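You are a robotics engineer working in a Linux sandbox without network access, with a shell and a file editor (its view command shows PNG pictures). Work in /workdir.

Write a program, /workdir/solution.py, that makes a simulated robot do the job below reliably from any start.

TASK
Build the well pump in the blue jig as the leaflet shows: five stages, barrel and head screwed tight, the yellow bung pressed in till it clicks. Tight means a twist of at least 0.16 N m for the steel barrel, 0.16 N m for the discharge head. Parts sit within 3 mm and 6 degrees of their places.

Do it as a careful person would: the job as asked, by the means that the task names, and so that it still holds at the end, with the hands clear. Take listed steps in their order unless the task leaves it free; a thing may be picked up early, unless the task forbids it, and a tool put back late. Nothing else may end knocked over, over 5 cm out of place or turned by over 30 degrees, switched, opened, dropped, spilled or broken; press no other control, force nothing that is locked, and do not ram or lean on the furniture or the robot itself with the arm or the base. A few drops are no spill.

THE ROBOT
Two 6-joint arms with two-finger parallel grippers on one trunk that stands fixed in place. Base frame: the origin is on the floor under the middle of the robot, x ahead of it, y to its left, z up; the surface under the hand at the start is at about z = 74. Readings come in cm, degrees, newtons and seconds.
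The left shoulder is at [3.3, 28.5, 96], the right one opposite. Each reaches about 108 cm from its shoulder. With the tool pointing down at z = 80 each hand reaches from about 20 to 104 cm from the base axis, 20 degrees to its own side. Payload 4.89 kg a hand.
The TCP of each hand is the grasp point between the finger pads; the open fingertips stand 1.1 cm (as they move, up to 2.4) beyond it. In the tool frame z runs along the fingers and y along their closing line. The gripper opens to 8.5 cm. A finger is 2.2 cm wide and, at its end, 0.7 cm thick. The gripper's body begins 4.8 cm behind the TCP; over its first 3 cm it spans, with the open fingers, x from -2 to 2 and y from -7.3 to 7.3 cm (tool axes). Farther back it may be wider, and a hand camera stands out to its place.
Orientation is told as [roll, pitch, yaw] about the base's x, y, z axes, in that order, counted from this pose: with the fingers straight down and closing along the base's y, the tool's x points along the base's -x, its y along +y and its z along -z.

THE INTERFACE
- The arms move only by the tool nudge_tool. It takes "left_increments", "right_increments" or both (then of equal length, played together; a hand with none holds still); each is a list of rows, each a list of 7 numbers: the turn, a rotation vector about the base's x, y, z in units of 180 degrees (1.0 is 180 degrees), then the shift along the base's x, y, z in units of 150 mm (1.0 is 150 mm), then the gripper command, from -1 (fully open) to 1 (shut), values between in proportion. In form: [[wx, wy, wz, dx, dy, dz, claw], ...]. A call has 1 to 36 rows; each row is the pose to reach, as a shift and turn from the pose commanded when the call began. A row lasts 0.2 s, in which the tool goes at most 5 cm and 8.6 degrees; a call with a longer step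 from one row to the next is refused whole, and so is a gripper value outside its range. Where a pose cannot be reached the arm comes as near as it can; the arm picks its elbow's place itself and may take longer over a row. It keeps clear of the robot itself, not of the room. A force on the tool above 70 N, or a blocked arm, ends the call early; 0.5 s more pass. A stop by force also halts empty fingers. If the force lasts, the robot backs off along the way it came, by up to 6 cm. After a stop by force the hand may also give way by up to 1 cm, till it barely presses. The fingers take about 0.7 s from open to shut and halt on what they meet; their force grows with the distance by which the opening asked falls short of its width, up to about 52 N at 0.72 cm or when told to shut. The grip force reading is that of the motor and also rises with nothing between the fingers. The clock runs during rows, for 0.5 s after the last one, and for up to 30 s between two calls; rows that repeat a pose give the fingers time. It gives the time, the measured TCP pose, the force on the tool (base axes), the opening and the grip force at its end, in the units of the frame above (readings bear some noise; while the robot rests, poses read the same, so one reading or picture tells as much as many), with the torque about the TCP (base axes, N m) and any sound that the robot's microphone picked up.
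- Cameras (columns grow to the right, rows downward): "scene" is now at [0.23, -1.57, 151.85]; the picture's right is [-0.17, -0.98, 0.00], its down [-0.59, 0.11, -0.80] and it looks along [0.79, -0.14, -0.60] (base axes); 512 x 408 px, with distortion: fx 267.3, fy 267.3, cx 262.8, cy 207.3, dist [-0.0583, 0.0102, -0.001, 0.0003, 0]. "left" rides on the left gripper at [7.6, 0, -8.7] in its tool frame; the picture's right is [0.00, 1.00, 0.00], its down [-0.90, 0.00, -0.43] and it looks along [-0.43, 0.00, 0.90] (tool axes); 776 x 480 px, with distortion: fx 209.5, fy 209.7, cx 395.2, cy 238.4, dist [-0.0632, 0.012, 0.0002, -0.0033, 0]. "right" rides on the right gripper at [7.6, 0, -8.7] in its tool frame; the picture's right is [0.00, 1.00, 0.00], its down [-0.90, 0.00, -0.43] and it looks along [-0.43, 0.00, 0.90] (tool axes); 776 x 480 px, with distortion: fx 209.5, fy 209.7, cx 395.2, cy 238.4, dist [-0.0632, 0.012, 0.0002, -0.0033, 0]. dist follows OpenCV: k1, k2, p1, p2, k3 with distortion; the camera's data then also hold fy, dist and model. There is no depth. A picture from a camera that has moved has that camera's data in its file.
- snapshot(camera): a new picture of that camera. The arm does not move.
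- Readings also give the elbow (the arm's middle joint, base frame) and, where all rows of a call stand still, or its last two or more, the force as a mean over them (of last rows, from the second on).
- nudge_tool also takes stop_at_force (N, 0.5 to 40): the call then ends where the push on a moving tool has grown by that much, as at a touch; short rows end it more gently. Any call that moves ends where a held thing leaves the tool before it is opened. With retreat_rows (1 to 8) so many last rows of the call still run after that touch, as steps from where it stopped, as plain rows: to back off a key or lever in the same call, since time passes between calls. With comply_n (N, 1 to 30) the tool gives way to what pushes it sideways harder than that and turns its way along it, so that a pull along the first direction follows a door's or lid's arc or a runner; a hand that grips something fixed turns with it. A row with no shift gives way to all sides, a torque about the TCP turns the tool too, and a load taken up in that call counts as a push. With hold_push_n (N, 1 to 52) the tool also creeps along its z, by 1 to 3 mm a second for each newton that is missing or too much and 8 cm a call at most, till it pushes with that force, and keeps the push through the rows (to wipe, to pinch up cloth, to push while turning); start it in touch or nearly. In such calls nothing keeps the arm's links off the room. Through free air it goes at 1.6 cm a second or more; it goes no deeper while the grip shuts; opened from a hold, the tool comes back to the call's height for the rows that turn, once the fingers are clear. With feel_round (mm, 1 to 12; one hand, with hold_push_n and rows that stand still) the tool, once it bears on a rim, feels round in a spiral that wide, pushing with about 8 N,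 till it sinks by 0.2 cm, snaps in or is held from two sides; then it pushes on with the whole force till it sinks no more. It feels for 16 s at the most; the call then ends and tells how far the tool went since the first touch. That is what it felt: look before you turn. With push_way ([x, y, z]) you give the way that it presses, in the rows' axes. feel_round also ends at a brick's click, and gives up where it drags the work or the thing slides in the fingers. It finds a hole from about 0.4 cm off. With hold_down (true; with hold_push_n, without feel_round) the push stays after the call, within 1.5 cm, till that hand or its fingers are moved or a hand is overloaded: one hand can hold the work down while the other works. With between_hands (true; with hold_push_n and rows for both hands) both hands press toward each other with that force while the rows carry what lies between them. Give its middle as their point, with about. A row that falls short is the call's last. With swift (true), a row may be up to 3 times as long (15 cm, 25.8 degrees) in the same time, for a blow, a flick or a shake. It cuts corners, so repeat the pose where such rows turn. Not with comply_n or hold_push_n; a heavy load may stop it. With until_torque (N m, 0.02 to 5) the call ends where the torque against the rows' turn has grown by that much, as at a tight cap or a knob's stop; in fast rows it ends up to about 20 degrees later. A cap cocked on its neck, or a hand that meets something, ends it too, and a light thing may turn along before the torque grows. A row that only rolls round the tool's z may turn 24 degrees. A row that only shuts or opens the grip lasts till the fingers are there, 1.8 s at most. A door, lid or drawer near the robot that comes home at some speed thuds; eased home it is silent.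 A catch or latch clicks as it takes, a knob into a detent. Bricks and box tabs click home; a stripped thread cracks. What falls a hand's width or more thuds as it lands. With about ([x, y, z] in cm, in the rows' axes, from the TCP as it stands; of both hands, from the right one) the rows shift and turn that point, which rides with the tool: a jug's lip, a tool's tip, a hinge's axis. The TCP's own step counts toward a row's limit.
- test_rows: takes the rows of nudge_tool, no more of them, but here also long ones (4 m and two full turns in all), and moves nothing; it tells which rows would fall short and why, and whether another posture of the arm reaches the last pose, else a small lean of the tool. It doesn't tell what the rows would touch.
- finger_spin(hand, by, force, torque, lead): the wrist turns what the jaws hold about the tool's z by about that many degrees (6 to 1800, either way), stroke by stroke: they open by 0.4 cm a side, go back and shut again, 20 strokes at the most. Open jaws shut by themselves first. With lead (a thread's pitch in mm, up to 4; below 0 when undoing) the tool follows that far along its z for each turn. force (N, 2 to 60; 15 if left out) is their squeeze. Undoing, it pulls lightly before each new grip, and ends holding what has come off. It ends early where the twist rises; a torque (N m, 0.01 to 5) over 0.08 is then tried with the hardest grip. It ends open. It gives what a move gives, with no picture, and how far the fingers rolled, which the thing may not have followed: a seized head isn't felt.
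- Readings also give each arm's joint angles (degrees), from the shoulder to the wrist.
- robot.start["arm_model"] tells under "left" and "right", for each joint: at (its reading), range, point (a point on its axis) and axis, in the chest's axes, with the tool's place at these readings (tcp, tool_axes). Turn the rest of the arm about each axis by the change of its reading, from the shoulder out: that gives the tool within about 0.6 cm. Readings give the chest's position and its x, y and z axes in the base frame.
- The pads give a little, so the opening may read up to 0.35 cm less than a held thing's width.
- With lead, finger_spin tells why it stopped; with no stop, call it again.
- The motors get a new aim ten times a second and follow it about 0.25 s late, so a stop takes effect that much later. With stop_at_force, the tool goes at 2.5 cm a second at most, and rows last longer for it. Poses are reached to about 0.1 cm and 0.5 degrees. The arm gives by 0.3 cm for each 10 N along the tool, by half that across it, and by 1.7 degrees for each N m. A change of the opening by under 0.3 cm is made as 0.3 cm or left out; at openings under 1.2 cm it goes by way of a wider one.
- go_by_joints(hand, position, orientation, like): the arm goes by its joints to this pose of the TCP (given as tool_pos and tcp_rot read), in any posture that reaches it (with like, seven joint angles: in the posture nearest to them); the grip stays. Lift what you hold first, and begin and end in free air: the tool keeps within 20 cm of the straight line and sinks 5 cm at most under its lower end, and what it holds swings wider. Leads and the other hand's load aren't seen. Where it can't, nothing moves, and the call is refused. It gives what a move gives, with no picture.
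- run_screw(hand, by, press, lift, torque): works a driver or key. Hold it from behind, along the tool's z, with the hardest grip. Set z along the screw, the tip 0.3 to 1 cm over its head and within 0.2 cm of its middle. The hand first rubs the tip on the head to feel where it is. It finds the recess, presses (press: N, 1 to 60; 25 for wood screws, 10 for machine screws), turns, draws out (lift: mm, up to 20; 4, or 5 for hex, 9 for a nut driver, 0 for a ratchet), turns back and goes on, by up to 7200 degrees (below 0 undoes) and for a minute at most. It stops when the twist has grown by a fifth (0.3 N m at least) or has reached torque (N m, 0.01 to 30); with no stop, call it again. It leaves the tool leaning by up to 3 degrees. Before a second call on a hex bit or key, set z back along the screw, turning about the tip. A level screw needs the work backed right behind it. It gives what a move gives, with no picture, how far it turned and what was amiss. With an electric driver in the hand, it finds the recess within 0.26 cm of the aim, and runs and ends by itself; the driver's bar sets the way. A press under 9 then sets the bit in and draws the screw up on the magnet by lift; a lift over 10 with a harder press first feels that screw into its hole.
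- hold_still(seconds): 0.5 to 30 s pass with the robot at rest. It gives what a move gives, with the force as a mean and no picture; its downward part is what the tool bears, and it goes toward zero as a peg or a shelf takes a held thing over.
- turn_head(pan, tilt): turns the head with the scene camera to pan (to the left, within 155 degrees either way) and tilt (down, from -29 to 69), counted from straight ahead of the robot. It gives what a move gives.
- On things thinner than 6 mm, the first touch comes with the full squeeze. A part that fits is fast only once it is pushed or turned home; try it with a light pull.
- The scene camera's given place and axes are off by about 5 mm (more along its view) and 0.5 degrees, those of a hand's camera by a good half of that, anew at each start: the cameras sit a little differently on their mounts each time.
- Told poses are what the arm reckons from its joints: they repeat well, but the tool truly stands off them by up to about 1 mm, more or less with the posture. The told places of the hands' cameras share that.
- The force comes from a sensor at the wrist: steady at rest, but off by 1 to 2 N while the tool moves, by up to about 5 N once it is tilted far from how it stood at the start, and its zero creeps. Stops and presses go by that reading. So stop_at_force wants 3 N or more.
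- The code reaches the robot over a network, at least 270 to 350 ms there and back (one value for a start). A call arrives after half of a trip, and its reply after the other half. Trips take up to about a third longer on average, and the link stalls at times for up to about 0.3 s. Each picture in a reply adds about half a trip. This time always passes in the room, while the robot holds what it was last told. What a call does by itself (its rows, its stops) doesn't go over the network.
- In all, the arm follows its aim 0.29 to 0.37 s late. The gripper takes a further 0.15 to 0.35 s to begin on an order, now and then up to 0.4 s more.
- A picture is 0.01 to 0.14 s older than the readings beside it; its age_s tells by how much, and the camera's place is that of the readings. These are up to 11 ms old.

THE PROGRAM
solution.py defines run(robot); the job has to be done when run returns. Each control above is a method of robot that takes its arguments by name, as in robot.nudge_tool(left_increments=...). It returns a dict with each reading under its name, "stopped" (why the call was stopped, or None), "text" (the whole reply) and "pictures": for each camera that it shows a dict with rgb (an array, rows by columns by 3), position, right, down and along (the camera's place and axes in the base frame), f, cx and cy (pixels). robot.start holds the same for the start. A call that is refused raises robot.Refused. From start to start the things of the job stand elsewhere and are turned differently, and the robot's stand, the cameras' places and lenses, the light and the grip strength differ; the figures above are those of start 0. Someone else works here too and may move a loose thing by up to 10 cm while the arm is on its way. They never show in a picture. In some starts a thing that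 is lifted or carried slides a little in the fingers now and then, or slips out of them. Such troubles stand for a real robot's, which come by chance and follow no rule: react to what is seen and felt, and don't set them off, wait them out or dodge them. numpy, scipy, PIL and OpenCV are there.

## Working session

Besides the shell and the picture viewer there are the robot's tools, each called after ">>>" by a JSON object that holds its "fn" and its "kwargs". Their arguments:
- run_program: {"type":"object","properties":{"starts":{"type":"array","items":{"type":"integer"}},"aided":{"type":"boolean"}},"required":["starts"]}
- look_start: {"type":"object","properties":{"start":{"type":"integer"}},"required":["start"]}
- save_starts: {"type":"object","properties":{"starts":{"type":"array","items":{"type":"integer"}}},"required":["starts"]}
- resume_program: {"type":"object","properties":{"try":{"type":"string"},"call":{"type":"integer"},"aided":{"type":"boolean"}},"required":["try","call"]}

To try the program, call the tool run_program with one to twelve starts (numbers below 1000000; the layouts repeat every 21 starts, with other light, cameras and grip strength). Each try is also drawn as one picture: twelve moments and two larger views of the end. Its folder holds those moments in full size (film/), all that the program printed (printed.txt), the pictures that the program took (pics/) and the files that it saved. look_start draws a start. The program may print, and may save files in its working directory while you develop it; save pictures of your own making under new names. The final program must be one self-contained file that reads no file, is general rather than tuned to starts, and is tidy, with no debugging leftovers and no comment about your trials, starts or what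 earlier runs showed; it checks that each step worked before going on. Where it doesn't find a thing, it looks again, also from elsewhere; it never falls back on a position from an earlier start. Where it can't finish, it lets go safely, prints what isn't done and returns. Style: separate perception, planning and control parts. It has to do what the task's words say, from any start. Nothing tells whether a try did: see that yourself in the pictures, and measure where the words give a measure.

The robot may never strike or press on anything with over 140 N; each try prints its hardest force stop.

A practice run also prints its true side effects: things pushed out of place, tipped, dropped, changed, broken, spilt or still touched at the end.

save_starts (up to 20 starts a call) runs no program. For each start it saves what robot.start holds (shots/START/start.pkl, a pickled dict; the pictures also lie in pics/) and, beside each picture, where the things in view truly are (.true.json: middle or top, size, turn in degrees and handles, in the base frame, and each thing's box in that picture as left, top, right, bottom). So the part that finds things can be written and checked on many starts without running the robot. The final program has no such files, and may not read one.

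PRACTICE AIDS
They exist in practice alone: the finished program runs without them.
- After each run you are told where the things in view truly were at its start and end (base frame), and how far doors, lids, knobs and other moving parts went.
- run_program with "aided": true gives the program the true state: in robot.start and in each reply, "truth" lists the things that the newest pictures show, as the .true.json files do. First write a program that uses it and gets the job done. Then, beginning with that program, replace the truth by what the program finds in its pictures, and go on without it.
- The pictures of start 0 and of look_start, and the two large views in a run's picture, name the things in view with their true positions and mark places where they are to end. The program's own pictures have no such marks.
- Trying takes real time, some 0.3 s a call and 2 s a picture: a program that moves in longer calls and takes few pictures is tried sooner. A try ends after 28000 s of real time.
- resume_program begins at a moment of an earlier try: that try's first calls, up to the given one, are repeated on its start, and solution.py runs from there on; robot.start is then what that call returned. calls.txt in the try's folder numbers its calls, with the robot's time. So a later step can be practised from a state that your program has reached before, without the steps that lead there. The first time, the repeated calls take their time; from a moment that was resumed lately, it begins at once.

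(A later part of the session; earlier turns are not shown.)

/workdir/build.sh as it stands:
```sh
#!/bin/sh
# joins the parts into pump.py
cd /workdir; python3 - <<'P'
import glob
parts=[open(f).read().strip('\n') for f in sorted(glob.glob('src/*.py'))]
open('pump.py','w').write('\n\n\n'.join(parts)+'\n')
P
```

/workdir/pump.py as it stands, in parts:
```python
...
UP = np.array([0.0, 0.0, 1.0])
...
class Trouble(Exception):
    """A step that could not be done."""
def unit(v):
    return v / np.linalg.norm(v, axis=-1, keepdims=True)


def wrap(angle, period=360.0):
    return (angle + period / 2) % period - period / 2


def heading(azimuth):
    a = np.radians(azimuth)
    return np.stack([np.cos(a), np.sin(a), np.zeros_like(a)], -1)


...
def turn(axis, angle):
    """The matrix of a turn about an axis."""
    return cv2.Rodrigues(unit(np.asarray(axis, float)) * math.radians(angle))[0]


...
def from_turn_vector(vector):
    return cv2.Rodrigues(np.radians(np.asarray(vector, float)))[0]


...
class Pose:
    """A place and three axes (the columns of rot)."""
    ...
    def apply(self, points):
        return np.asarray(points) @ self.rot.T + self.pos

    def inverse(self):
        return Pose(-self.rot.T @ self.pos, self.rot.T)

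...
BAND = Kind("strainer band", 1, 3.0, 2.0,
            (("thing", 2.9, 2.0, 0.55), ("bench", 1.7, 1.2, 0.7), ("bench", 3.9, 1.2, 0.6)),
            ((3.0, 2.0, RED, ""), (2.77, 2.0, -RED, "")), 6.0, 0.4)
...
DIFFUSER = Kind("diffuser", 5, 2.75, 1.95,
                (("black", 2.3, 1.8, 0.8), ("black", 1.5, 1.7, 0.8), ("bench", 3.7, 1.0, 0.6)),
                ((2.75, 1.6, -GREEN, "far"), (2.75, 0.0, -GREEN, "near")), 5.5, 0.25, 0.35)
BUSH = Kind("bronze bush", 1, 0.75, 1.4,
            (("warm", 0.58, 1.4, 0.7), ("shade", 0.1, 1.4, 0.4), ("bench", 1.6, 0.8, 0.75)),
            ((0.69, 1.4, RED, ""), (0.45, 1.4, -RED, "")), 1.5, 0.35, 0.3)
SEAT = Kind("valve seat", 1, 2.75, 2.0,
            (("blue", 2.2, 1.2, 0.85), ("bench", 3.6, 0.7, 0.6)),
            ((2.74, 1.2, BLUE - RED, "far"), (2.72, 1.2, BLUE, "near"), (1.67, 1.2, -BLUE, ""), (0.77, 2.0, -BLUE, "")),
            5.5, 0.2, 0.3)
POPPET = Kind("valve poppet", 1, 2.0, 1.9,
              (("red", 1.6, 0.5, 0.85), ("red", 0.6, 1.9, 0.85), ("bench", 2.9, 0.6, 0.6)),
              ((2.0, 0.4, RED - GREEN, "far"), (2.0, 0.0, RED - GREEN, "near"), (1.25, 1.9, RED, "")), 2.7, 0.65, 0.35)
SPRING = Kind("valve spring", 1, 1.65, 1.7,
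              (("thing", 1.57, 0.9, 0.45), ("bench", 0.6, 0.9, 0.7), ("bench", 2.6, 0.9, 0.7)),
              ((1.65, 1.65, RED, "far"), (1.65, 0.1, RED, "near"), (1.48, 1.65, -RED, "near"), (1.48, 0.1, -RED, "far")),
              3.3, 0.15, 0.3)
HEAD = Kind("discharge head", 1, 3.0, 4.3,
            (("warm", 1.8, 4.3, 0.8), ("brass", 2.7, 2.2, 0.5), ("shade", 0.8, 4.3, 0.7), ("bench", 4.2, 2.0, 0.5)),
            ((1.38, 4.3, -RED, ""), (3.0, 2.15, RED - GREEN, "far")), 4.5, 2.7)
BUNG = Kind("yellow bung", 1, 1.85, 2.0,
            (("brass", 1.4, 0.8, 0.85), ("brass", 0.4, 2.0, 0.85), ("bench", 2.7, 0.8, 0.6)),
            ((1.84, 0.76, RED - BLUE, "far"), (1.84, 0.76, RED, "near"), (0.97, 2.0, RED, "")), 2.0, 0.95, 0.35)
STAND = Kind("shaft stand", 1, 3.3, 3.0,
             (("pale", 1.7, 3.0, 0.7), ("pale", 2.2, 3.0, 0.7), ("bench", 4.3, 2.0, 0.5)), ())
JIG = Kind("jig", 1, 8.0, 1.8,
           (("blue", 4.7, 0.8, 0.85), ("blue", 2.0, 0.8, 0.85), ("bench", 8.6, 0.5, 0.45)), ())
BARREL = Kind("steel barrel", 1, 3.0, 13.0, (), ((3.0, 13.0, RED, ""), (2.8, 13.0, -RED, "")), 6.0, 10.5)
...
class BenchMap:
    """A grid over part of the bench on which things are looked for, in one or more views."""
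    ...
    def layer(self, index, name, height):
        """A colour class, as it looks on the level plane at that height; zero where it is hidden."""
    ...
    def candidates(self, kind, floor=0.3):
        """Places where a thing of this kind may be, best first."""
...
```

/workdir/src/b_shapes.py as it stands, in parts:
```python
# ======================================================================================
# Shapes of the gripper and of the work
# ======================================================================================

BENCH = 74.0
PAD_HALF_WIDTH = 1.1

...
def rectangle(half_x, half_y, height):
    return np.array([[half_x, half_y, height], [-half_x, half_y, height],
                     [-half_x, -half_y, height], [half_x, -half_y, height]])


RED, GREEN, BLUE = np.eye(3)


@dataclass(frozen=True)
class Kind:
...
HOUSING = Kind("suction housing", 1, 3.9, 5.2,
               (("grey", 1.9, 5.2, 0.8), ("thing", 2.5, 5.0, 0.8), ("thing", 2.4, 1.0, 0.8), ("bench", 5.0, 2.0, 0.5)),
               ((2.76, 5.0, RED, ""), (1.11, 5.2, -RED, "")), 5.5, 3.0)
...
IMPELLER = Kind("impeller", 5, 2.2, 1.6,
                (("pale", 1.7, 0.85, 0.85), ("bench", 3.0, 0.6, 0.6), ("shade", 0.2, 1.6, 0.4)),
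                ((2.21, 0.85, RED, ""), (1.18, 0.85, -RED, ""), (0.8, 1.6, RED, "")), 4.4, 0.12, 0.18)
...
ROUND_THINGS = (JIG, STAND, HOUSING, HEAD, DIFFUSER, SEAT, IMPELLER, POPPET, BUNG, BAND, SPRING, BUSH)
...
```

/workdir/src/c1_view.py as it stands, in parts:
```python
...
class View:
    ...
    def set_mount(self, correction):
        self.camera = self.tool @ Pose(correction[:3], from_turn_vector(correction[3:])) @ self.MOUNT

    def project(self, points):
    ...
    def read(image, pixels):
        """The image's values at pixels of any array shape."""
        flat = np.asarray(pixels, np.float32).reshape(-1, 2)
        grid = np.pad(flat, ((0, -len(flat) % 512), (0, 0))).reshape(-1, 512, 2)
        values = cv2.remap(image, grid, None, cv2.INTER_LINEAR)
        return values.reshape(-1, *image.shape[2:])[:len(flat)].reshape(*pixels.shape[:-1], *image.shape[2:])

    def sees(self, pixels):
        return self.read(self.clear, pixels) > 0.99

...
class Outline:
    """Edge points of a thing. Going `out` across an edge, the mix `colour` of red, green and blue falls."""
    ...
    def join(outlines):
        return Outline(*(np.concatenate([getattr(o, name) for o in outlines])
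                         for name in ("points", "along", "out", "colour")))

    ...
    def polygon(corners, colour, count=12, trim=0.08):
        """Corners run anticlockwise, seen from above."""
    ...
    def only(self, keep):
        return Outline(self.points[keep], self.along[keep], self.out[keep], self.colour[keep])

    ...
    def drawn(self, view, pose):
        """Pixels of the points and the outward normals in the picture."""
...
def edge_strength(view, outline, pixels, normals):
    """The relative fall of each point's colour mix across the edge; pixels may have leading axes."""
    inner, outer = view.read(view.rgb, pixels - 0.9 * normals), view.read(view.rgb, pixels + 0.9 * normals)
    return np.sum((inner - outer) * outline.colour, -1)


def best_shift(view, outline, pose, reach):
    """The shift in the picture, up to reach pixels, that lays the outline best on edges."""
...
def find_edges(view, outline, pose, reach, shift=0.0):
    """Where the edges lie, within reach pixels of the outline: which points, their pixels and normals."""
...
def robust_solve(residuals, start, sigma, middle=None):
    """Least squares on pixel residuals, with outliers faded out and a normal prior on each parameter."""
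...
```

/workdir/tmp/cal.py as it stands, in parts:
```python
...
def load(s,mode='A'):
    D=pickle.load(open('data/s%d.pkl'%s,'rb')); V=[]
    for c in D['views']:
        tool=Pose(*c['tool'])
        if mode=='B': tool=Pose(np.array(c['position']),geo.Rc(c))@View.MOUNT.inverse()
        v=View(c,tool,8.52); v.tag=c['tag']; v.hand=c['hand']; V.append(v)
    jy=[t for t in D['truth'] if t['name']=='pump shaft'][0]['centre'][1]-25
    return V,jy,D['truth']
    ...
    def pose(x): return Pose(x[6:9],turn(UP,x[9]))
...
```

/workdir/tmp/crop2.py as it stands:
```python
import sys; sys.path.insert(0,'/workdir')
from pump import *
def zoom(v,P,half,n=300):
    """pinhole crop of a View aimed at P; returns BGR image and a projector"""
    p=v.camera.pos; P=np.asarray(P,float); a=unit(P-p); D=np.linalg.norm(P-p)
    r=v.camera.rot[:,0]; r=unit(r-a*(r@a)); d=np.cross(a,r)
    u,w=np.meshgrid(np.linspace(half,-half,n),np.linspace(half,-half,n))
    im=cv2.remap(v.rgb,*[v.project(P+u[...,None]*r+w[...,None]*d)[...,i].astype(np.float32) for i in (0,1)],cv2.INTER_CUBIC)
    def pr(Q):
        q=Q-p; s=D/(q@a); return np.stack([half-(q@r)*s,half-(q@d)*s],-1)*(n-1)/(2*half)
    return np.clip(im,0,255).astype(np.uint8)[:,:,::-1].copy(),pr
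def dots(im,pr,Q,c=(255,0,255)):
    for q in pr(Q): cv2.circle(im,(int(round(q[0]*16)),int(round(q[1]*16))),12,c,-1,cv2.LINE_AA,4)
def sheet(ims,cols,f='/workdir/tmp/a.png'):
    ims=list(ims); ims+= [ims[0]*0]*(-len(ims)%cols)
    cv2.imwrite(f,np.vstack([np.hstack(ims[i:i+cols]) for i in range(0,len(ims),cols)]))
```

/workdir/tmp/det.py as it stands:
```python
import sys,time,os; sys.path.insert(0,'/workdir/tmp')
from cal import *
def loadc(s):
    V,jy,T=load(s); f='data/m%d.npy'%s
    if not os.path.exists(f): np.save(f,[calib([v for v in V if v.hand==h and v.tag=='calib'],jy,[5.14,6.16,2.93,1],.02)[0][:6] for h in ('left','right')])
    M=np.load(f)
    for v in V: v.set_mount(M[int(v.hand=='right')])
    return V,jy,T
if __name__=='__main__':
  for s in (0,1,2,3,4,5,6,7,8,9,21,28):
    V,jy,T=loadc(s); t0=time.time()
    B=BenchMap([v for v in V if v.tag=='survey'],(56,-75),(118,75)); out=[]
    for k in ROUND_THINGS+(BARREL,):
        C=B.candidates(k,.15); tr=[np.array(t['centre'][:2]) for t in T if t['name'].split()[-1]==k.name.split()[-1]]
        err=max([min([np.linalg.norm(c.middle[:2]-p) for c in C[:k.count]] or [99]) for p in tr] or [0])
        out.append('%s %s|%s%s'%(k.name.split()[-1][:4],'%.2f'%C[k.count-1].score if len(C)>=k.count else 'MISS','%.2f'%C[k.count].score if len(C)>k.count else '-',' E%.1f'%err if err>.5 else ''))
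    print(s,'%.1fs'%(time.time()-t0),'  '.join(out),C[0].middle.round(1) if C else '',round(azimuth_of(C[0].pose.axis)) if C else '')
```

View /workdir/tmp/a.png

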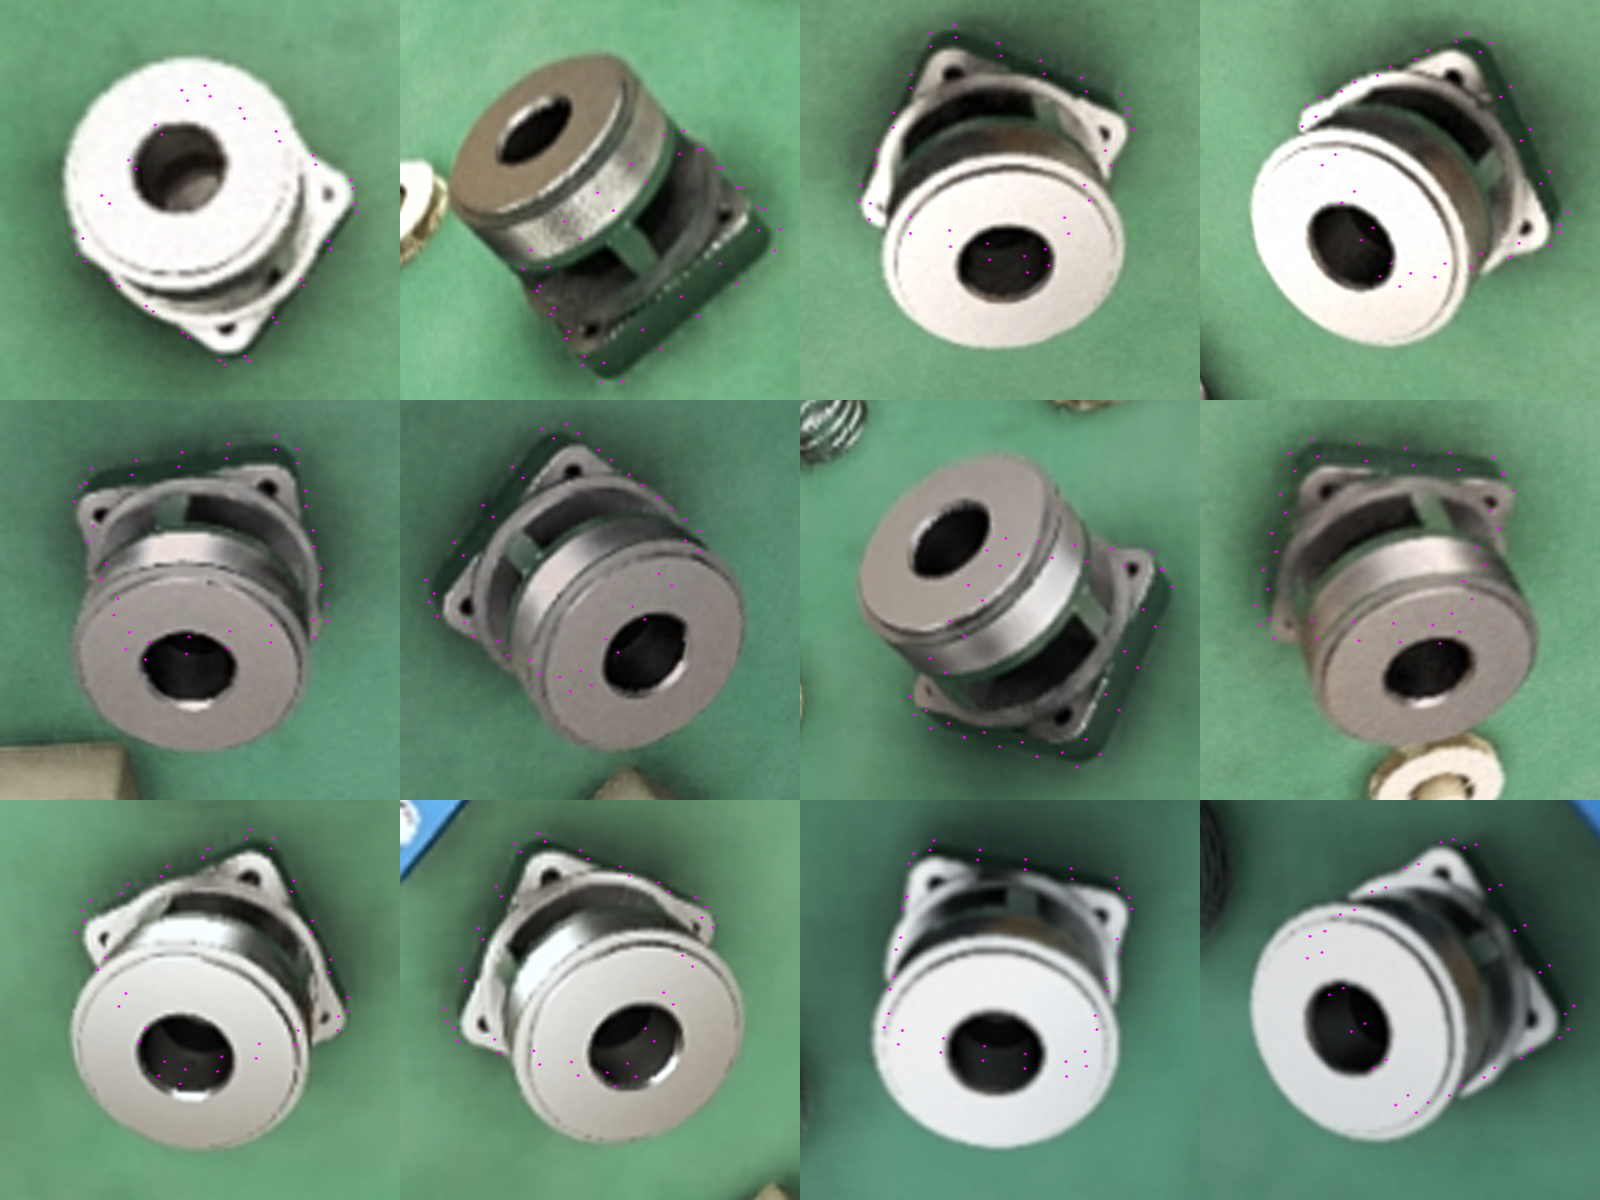

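```bash
cd /workdir; cat > src/c3_fit.py <<'P'
def outline_of(edges, eye):
    """The circles of a part that can be seen from the eye, which is given in the part's axes."""
    circles = []
    for radius, height, colour, side in edges:
        circle = Outline.circle(radius, height, colour, int(24 + 12 * radius))
        facing = circle.facing(eye)
        circles.append(circle.only({"": np.isfinite(facing), "far": facing < -0.03, "near": facing > 0.03}[side]))
    return Outline.join(circles)


def fit_circles(edges, views, pose, freedom, reach=0.0):
    """Lays a part's circles on the edges in the views.

    freedom: how far the pose may be off, along and about its own x, y and z; reach: how far to search first.
    Returns the pose and the share of the outline that lies on edges.
    """
    def moved(x):
        return pose @ Pose(x[:3], from_turn_vector(x[3:6]))

    def residuals(x):
        at = moved(x)
        return np.concatenate([np.sum((view.project(at.apply(outline.points)) - pixels) * normals, 1)
                               + x[6] * np.sign(outline.colour.sum(1)) for view, outline, pixels, normals in seen])

    sigma = np.r_[np.maximum(freedom, 1e-3), 0.3]
    middle = np.r_[np.zeros(6), EDGE_BLOOM]
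    x = middle
    for width in (2.0, 1.5, 1.5):
        seen, visible = [], 0
        for view in views:
            at = moved(x)
            outline = outline_of(edges, at.inverse().apply(view.camera.pos))
            pixels_per_cm = view.focal[0] / np.linalg.norm(at.pos - view.camera.pos)
            shift = best_shift(view, outline, at, reach * pixels_per_cm) if reach and width > 1.5 else 0.0
            good, pixels, normals = find_edges(view, outline, at, width, shift)
            seen.append((view, outline.only(good), pixels, normals))
            visible += view.sees(view.project(at.apply(outline.points))).sum()
        if sum(len(pixels) for _, _, pixels, _ in seen) < 8:
            return pose, 0.0
        x = robust_solve(residuals, x, sigma, middle)
    return moved(x), float(np.sum(np.abs(residuals(x)) < 0.7) / max(visible, 20))


def hexagon_yaw(view, pose, height, sign):
    """The turn about the pose's z to a corner of the hexagon at that height, and how clear it is.

    sign: 1 for a bright hexagon, -1 for a dark hole.
    """
    angles = np.arange(0, 360, 5.0)
    spots = np.array([heading(angles) * radius + UP * height for radius in (0.52, 0.56, 0.6)])
    level = view.read(view.rgb, view.project(pose.apply(spots)))[..., 0].mean(0)
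    wave = sign * np.mean(level * np.exp(6j * np.radians(angles)))
    return math.degrees(np.angle(wave)) / 6, abs(wave)


def square_foot_yaw(views, pose):
    """The turn about the pose's z to the sides of the housing's square foot."""
    foot = Outline.polygon(rectangle(FOOT_HALF, FOOT_HALF, FOOT_HEIGHT), RED, 24, 0.1)
    foot = foot.only(np.linalg.norm(foot.points[:, :2], axis=1) > 3.05)
    yaws = np.arange(-45, 45, 0.5)
    scores = np.zeros(len(yaws))
    for view in views:
        for k, yaw in enumerate(yaws):
            at = pose @ Pose(np.zeros(3), turn(UP, yaw))
            eye = at.inverse().apply(view.camera.pos)
            passing = foot.points + (eye - foot.points) * (HOUSING.height - FOOT_HEIGHT) / (eye[2] - FOOT_HEIGHT)
            pixels, normals = foot.drawn(view, at)
            shown = (np.linalg.norm(passing[:, :2], axis=1) > 2.9) & view.sees(pixels)
            scores[k] += np.sum(np.tanh(edge_strength(view, foot, pixels, normals) / 80) * shown)
    return float(yaws[np.argmax(ndimage.gaussian_filter1d(scores, 2, mode="wrap"))])


def calibrate(views, jig):
    """How a camera sits on its mount and where the jig is, from views of the jig from several sides."""
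    plate = Outline.polygon(rectangle(*JIG_PLATE, 0.0), BLUE, 16)
    pocket = Outline.polygon(rectangle(JIG_POCKET, JIG_POCKET, JIG_WALL), -BLUE, 10)
    middle = np.r_[np.zeros(6), jig.pos[:2], BENCH + JIG_FLOOR, 0.0, EDGE_BLOOM]
    sigma = np.r_[[0.3] * 6, 3.0, 3.0, 0.1, 5.0, 0.5]

    def placed(x):
        for view in views:
            view.set_mount(x[:6])
        return Pose(x[6:9], turn(UP, x[9]))

    def residuals(x):
        at = placed(x)
        return np.concatenate([np.sum((view.project(at.apply(outline.points)) - pixels) * normals, 1)
                               + x[10] * outline.colour[:, 2] for view, outline, pixels, normals in seen])

    x = middle
    for reach, width in ((18, 2.0), (4, 2.0), (0, 1.5), (0, 1.5)):
        seen, at = [], placed(x)
        for view in views:
            eye = at.inverse().apply(view.camera.pos)
            wall_pixels = -pocket.facing(eye) * JIG_WALL * view.focal[0] / np.linalg.norm(eye)
            outline = Outline.join([plate, pocket.only(wall_pixels > 1.5)])
            good, pixels, normals = find_edges(view, outline, at, width, best_shift(view, outline, at, reach))
            seen.append((view, outline.only(good), pixels, normals))
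        x = robust_solve(residuals, robust_solve(residuals, x, sigma, middle), sigma, middle)
    if np.sum(np.abs(residuals(x)) < 0.7) < 30 * len(views):
        raise Trouble("the jig's edges were not found")
    return x[:6], placed(x)
P
python3 - <<'P'
import re
s=open('/workdir/src/b_shapes.py').read()
s=s.replace('''RED, GREEN, BLUE = np.eye(3)
''','''RED, GREEN, BLUE = np.eye(3)
JIG_PLATE, JIG_FLOOR, JIG_POCKET, JIG_WALL = (5.14, 6.16), 0.8, 2.93, 1.0
FOOT_HALF, FOOT_HEIGHT = 2.83, 1.0
''')
open('/workdir/src/b_shapes.py','w').write(s)
s=open('/workdir/src/c1_view.py').read()
s=s.replace('''# ======================================================================================


class View''','''# ======================================================================================

EDGE_BLOOM = 0.4  # pixels by which bright faces seem to grow


class View''')
open('/workdir/src/c1_view.py','w').write(s)
P
./build.sh; cat > tmp/t2.py <<'P'
import sys; sys.path.insert(0,'/workdir/tmp')
from det import *
from crop2 import *
import collections
R=collections.defaultdict(list)
for s in (0,1,2,3,4,5,6,7,8,9,21,28):
    V,jy,T=load(s); o=[]
    for h in ('left','right'):
        t0=time.time(); m,j=calibrate([v for v in V if v.hand==h and v.tag=='calib'],Pose(np.array([85.5,jy+.4,74])))
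        for v in V:
            if v.hand==h: v.set_mount(m)
        o.append((j.pos-[86,jy,74.8]).round(2)); M=np.load('data/m%d.npy'%s); M[int(h=='right')]=m; np.save('data/m%d.npy'%s,M)
    print(s,o,round(time.time()-t0,1))
    for t in T:
        k=[k for k in ROUND_THINGS if k.name.split()[-1]==t['name'].split()[-1]]
        if not k or not k[0].edges: continue
        k=k[0]; P=np.r_[t['centre'][:2],74]
        W=[v for v in V if v.sees(v.project(P+np.array([[3,3,0],[-3,-3,0],[3,-3,0],[-3,3,0],[0,0,k.height]]))).all()]
        W.sort(key=lambda v:-unit(v.camera.pos-P)[2]**3/np.linalg.norm(v.camera.pos-P))
        if not W: continue
        p,sup=fit_circles(k.edges,W[:2],Pose(P+[.3,-.3,0]),[1,1,0,0,0,0],.8); e=0
        if k is HOUSING: e=wrap(square_foot_yaw(W[:2],p)-t['yaw'],90)
        if k is IMPELLER: e=wrap(hexagon_yaw(W[0],p,1.6,-1)[0]-t['yaw'],60)
        R[k.name].append((np.linalg.norm(p.pos-P),sup,e))
for k,r in R.items():
    r=np.array(r); print(k,len(r),'err',np.percentile(r[:,0],[50,90,100]),'sup',np.percentile(r[:,1],[0,10,50]), r[:,2].round() if r[:,2].any() else '')
P
python3 tmp/t2.py
```

```text
0 [array([-0.08, -0.04, -0.04]), array([-0.06, -0.1 , -0.12])] 0.2
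1 [array([-0.04, -0.05, -0.04]), array([-0.02, -0.  ,  0.  ])] 0.2
2 [array([-0.06, -0.01, -0.05]), array([ 0.07, -0.05,  0.04])] 0.2
3 [array([-0.02, -0.15, -0.06]), array([-0.02, -0.04, -0.05])] 0.2
4 [array([ 0.03, -0.13, -0.04]), array([ 0.04, -0.08, -0.06])] 0.2
5 [array([ 0.03, -0.05, -0.06]), array([ 0.07, -0.07, -0.04])] 0.2
6 [array([ 0.01, -0.08, -0.06]), array([-0.07,  0.02, -0.12])] 0.3
7 [array([-0.03, -0.05, -0.06]), array([-0.06, -0.12, -0.08])] 0.2
8 [array([ 0.01, -0.13,  0.  ]), array([ 0.05, -0.03,  0.03])] 0.2
9 [array([-0.  , -0.01,  0.04]), array([-0.01, -0.03,  0.01])] 0.2
21 [array([ 0.01, -0.02, -0.04]), array([ 0.03, -0.04,  0.01])] 0.2
28 [array([0.05, 0.1 , 0.04]), array([ 0.  , -0.04, -0.05])] 0.2
suction housing 12 err [0.065 0.13  0.153] sup [0.606 0.644 0.827] [ 0. -1.  0.  0.  0.  2.  0.  0.  0.  0.  0.  0.]
strainer band 12 err [0.101 0.153 0.178] sup [0.674 0.738 0.985] 
impeller 60 err [0.071 0.149 0.193] sup [0.351 0.702 0.781] [  8.   0.   0.  -1.   4.   0.  -1.  -1.  -1.   0.   1.   1.   2.  -1.  -1.   2.   2.  -2.  -0.   2.   3.  -1.  -1.  -0.   1.  -1.   4.  -1.  -1.   2.  -1.  -1.  -5.  -1.  -4.   1.  -1. -22.   1.
  -2.   4.   3.   3.   2.  -1.   1.  -0.   1.  -3.  -2. -13.   3.  -1.  -1.  -2.  -1.  -4.  -1.  -0.   0.]
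diffuser 60 err [0.073 0.176 0.281] sup [0.51  0.706 0.898] 
bronze bush 12 err [0.058 0.156 0.216] sup [0.869 0.87  0.943] 
valve seat 12 err [0.078 0.148 0.162] sup [0.847 0.906 0.955] 
valve poppet 12 err [0.058 0.076 0.12 ] sup [0.626 0.67  0.803] 
```

```bash
cd /workdir; cat > tmp/t3.py <<'P'
import sys; sys.path.insert(0,'/workdir/tmp')
from det import *
from crop2 import *
def best_views(V,P,k,n=2):
    ring=np.r_[heading(np.arange(0,360,45.))*k.radius,heading(np.arange(0,360,45.))*k.radius+UP*k.height]+P
    return sorted(V,key=lambda v:-v.sees(v.project(ring)).mean()**3*unit(v.camera.pos-P)[2]**2/np.linalg.norm(v.camera.pos-P))[:n]
for s in (0,1,2,3,4,5,6,7,8,9,21,28):
    V,jy,T=loadc(s); V=[v for v in V if v.tag=='survey']
    B=BenchMap(V,(56,-78),(120,78)); out=[]
    mat=np.max([B.layer(i,'bench',0.)[0] for i in range(len(V))],0)
    bulk=ndimage.grey_opening((mat<.5).astype(np.uint8),(10,60),mode='nearest')>0
    found=[]
    for k in (JIG,SEAT,POPPET,BUNG,DIFFUSER,IMPELLER,HEAD,HOUSING,STAND,BARREL,BAND,SPRING,BUSH):
        C=[]
        for c in B.candidates(k,.15):
            if bulk[tuple(((c.middle[:2]-(56,-78))/.3).round().astype(int))]: continue
            if any(np.linalg.norm((c.middle-f.middle)[:2])<.75*(f.kind.radius+k.radius) for f in found): continue
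            c.sup=1
            if k.edges and k is not BARREL: c.pose,c.sup=fit_circles(k.edges,best_views(V,c.pose.pos,k),c.pose,[1,1,0,0,0,0],.7)
            C.append(c)
        C.sort(key=lambda c:-c.score*c.sup); found+=C[:k.count]
        tr=[np.array(t['centre'][:2]) for t in T if t['name'].split()[-1]==k.name.split()[-1]]
        err=max([min([np.linalg.norm(c.middle[:2]-p) for c in C[:k.count]] or [99]) for p in tr] or [0])
        f=lambda c:'%d,%d'%(c.score*100,c.sup*100)
        out.append('%s %s|%s%s'%(k.name.split()[-1][:4],f(C[k.count-1]) if len(C)>=k.count else 'MISS',f(C[k.count]) if len(C)>k.count else '-',' E%.1f'%err if err>.5 else ''))
    print(s,'  '.join(out))
P
python3 tmp/t3.py
```

```text
0 jig 99,100|-  seat 99,99|-  popp 95,82|-  bung 98,80|48,21  diff 87,61|57,39  impe 90,66|33,15  head 73,77|82,20  hous 95,94|72,16  stan 89,100|77,100  barr 82,100|-  band 75,99|64,22  spri 80,65|50,24  bush 51,100|57,33
1 jig 99,100|-  seat 96,92|-  popp 87,62|-  bung 96,80|21,20  diff 95,67|66,34  impe 90,70|22,14  head 83,75|74,21  hous 95,94|32,27  stan 92,100|72,100  barr 91,100|-  band 87,100|65,26  spri 83,73|41,29  bush 66,90|31,36
2 jig 99,100|-  seat 98,95|-  popp 96,78|-  bung 98,80|41,25  diff 89,87|53,40  impe 94,59|19,16  head 93,74|82,20  hous 94,92|70,24  stan 91,100|76,100  barr 69,100|-  band 77,97|65,27  spri 30,59|48,22  bush 62,88|32,31
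3 jig 99,100|-  seat 96,96|-  popp 96,81|-  bung 96,69|43,33  diff 94,84|33,46  impe 94,57|19,18  head 72,86|82,20  hous 96,83|75,15  stan 91,100|77,100  barr 45,100|-  band 60,97|62,30  spri 88,62|41,28  bush 55,92|58,34
4 jig 98,100|-  seat 98,93|-  popp 96,77|-  bung 97,66|55,25  diff 95,73|67,34  impe 92,61|15,15  head 91,74|76,19  hous 93,56|78,19  stan 93,100|76,100  barr 96,100|-  band 87,86|64,28  spri 82,60|49,24  bush 60,95|58,54
5 jig 98,100|-  seat 98,96|-  popp 95,82|-  bung 98,84|44,28  diff 70,100|58,39  impe 74,70|18,21  head 80,80|80,21  hous 90,65|79,20  stan 91,100|77,100  barr 83,100|-  band 83,99|64,27  spri 85,66|44,32  bush 53,86|24,51
6 jig 98,100|-  seat 97,95|-  popp 95,94|-  bung 97,82|50,31  diff 92,66|68,29  impe 92,68|37,23  head 63,90|83,28  hous 88,65|76,13  stan 91,100|86,100  barr 92,100|-  band 72,79|65,26  spri 84,68|41,30  bush 47,58|25,51
7 jig 99,100|-  seat 99,93|-  popp 97,78|-  bung 99,76|41,31  diff 76,98|23,32  impe 48,73|18,24  head 94,83|82,19  hous 96,81|71,16  stan 92,100|84,100  barr 78,100|-  band 92,98|63,23  spri 81,54|50,21  bush 71,86|39,37
8 jig 99,100|-  seat 96,96|-  popp 96,100|-  bung 98,87|45,15  diff 88,69|68,36  impe 91,77|16,17  head 94,74|41,31  hous 96,86|79,11  stan 92,100|75,100  barr 79,100|-  band 35,72|65,26  spri 85,44|42,29  bush 61,94|32,43
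9 jig 99,100|-  seat 96,95|-  popp 97,73|-  bung 98,79|45,32  diff 92,75|60,33  impe 91,76|18,24  head 93,73|80,22  hous 90,91|76,25  stan 90,100|77,100  barr 49,100|-  band 79,91|64,25  spri 92,65|52,25  bush 50,90|23,59
21 jig 98,100|-  seat 98,92|-  popp 97,83|-  bung 98,84|48,35  diff 93,64|56,39  impe 83,75|31,21  head 73,75|81,22  hous 96,88|75,15  stan 91,100|71,100  barr 76,100|-  band 80,99|65,27  spri 75,65|41,32  bush 54,89|32,56
28 jig 99,100|-  seat 99,79|-  popp 97,80|-  bung 98,82|44,30  diff 79,92|54,39  impe 59,65|19,19  head 86,87|82,23  hous 95,92|73,14  stan 91,100|83,100  barr 78,100|-  band 73,97|63,24  spri 79,56|41,27  bush 56,94|31,37
```

```bash
cd /workdir; cat > tmp/t4.py <<'P'
import sys; sys.path.insert(0,'/workdir/tmp')
from det import *
from crop2 import *
ims=[]
for s in (0,2,3,4,6,7,8,9):
    V,jy,T=loadc(s); V=[v for v in V if v.tag=='survey']
    B=BenchMap(V,(56,-78),(120,78))
    L=[B.layer(i,'bench',0.) for i in range(len(V))]
    mat=np.max([l[0] for l in L],0)
    W=[unit(v.camera.pos-B.cells)[...,2]**6 for v in V]
    mean=sum(l[0]*w for l,w in zip(L,W))/(1e-4+sum(l[1]*w for l,w in zip(L,W)))
    im=np.hstack([mat[::-1,::-1],mean[::-1,::-1]]); im=cv2.cvtColor((im*255).astype(np.uint8),cv2.COLOR_GRAY2BGR)
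    for k,col in((HEAD,(0,0,255)),(STAND,(255,0,0))):
      for c in B.candidates(k,.5):
        i,j=((c.middle[:2]-(56,-78))/.3).round().astype(int); cv2.circle(im,(mat.shape[1]-j,mat.shape[0]-i),8,col)
    ims.append(im)
sheet(ims,1)
P
python3 tmp/t4.py
```

```text
(no output)
```

View /workdir/tmp/a.png

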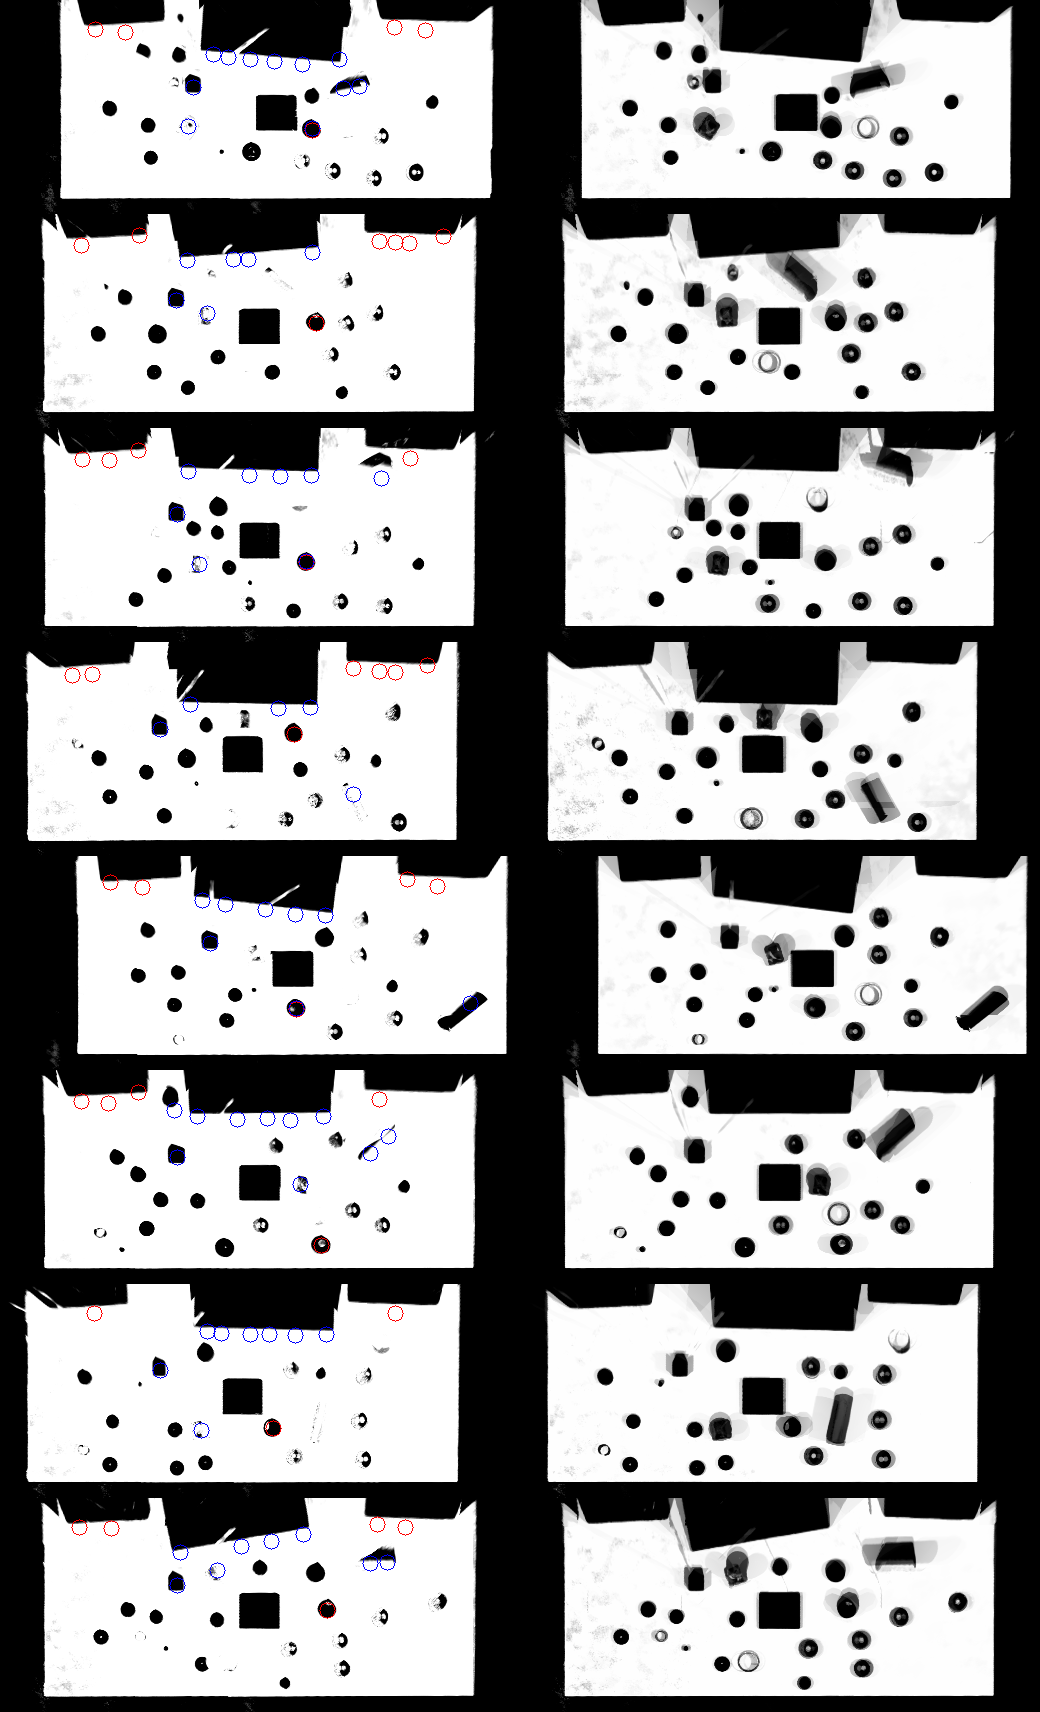

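```bash
cd /workdir; cat > tmp/t5.py <<'P'
import sys; sys.path.insert(0,'/workdir/tmp')
from det import *
from crop2 import *
ims=[]
for s in (0,1,4,7):
    V,jy,T=loadc(s); P=np.array([94.5,jy+25,74])
    V=[v for v in V if v.sees(v.project(P+np.array([[0,0,0],[0,0,14.4]]))).all()]
    V.sort(key=lambda v:np.linalg.norm(v.camera.pos-P))
    for v in V[:2]:
        im,pr=zoom(v,P+UP*4,4,400); po=Pose(P)
        dots(im,pr,po.apply(Outline.polygon(rectangle(2.4,2.4,3),RED,5).points)); dots(im,pr,po.apply(Outline.circle(1,4.9,RED,12).points))
        ims.append(im)
        im,pr=zoom(v,P+UP*13.6,1.5,400); dots(im,pr,po.apply(Outline.circle(.42,14.4,RED,12).points)); ims.append(im)
sheet(ims,4)
P
python3 tmp/t5.py
```

```text
(no output)
```

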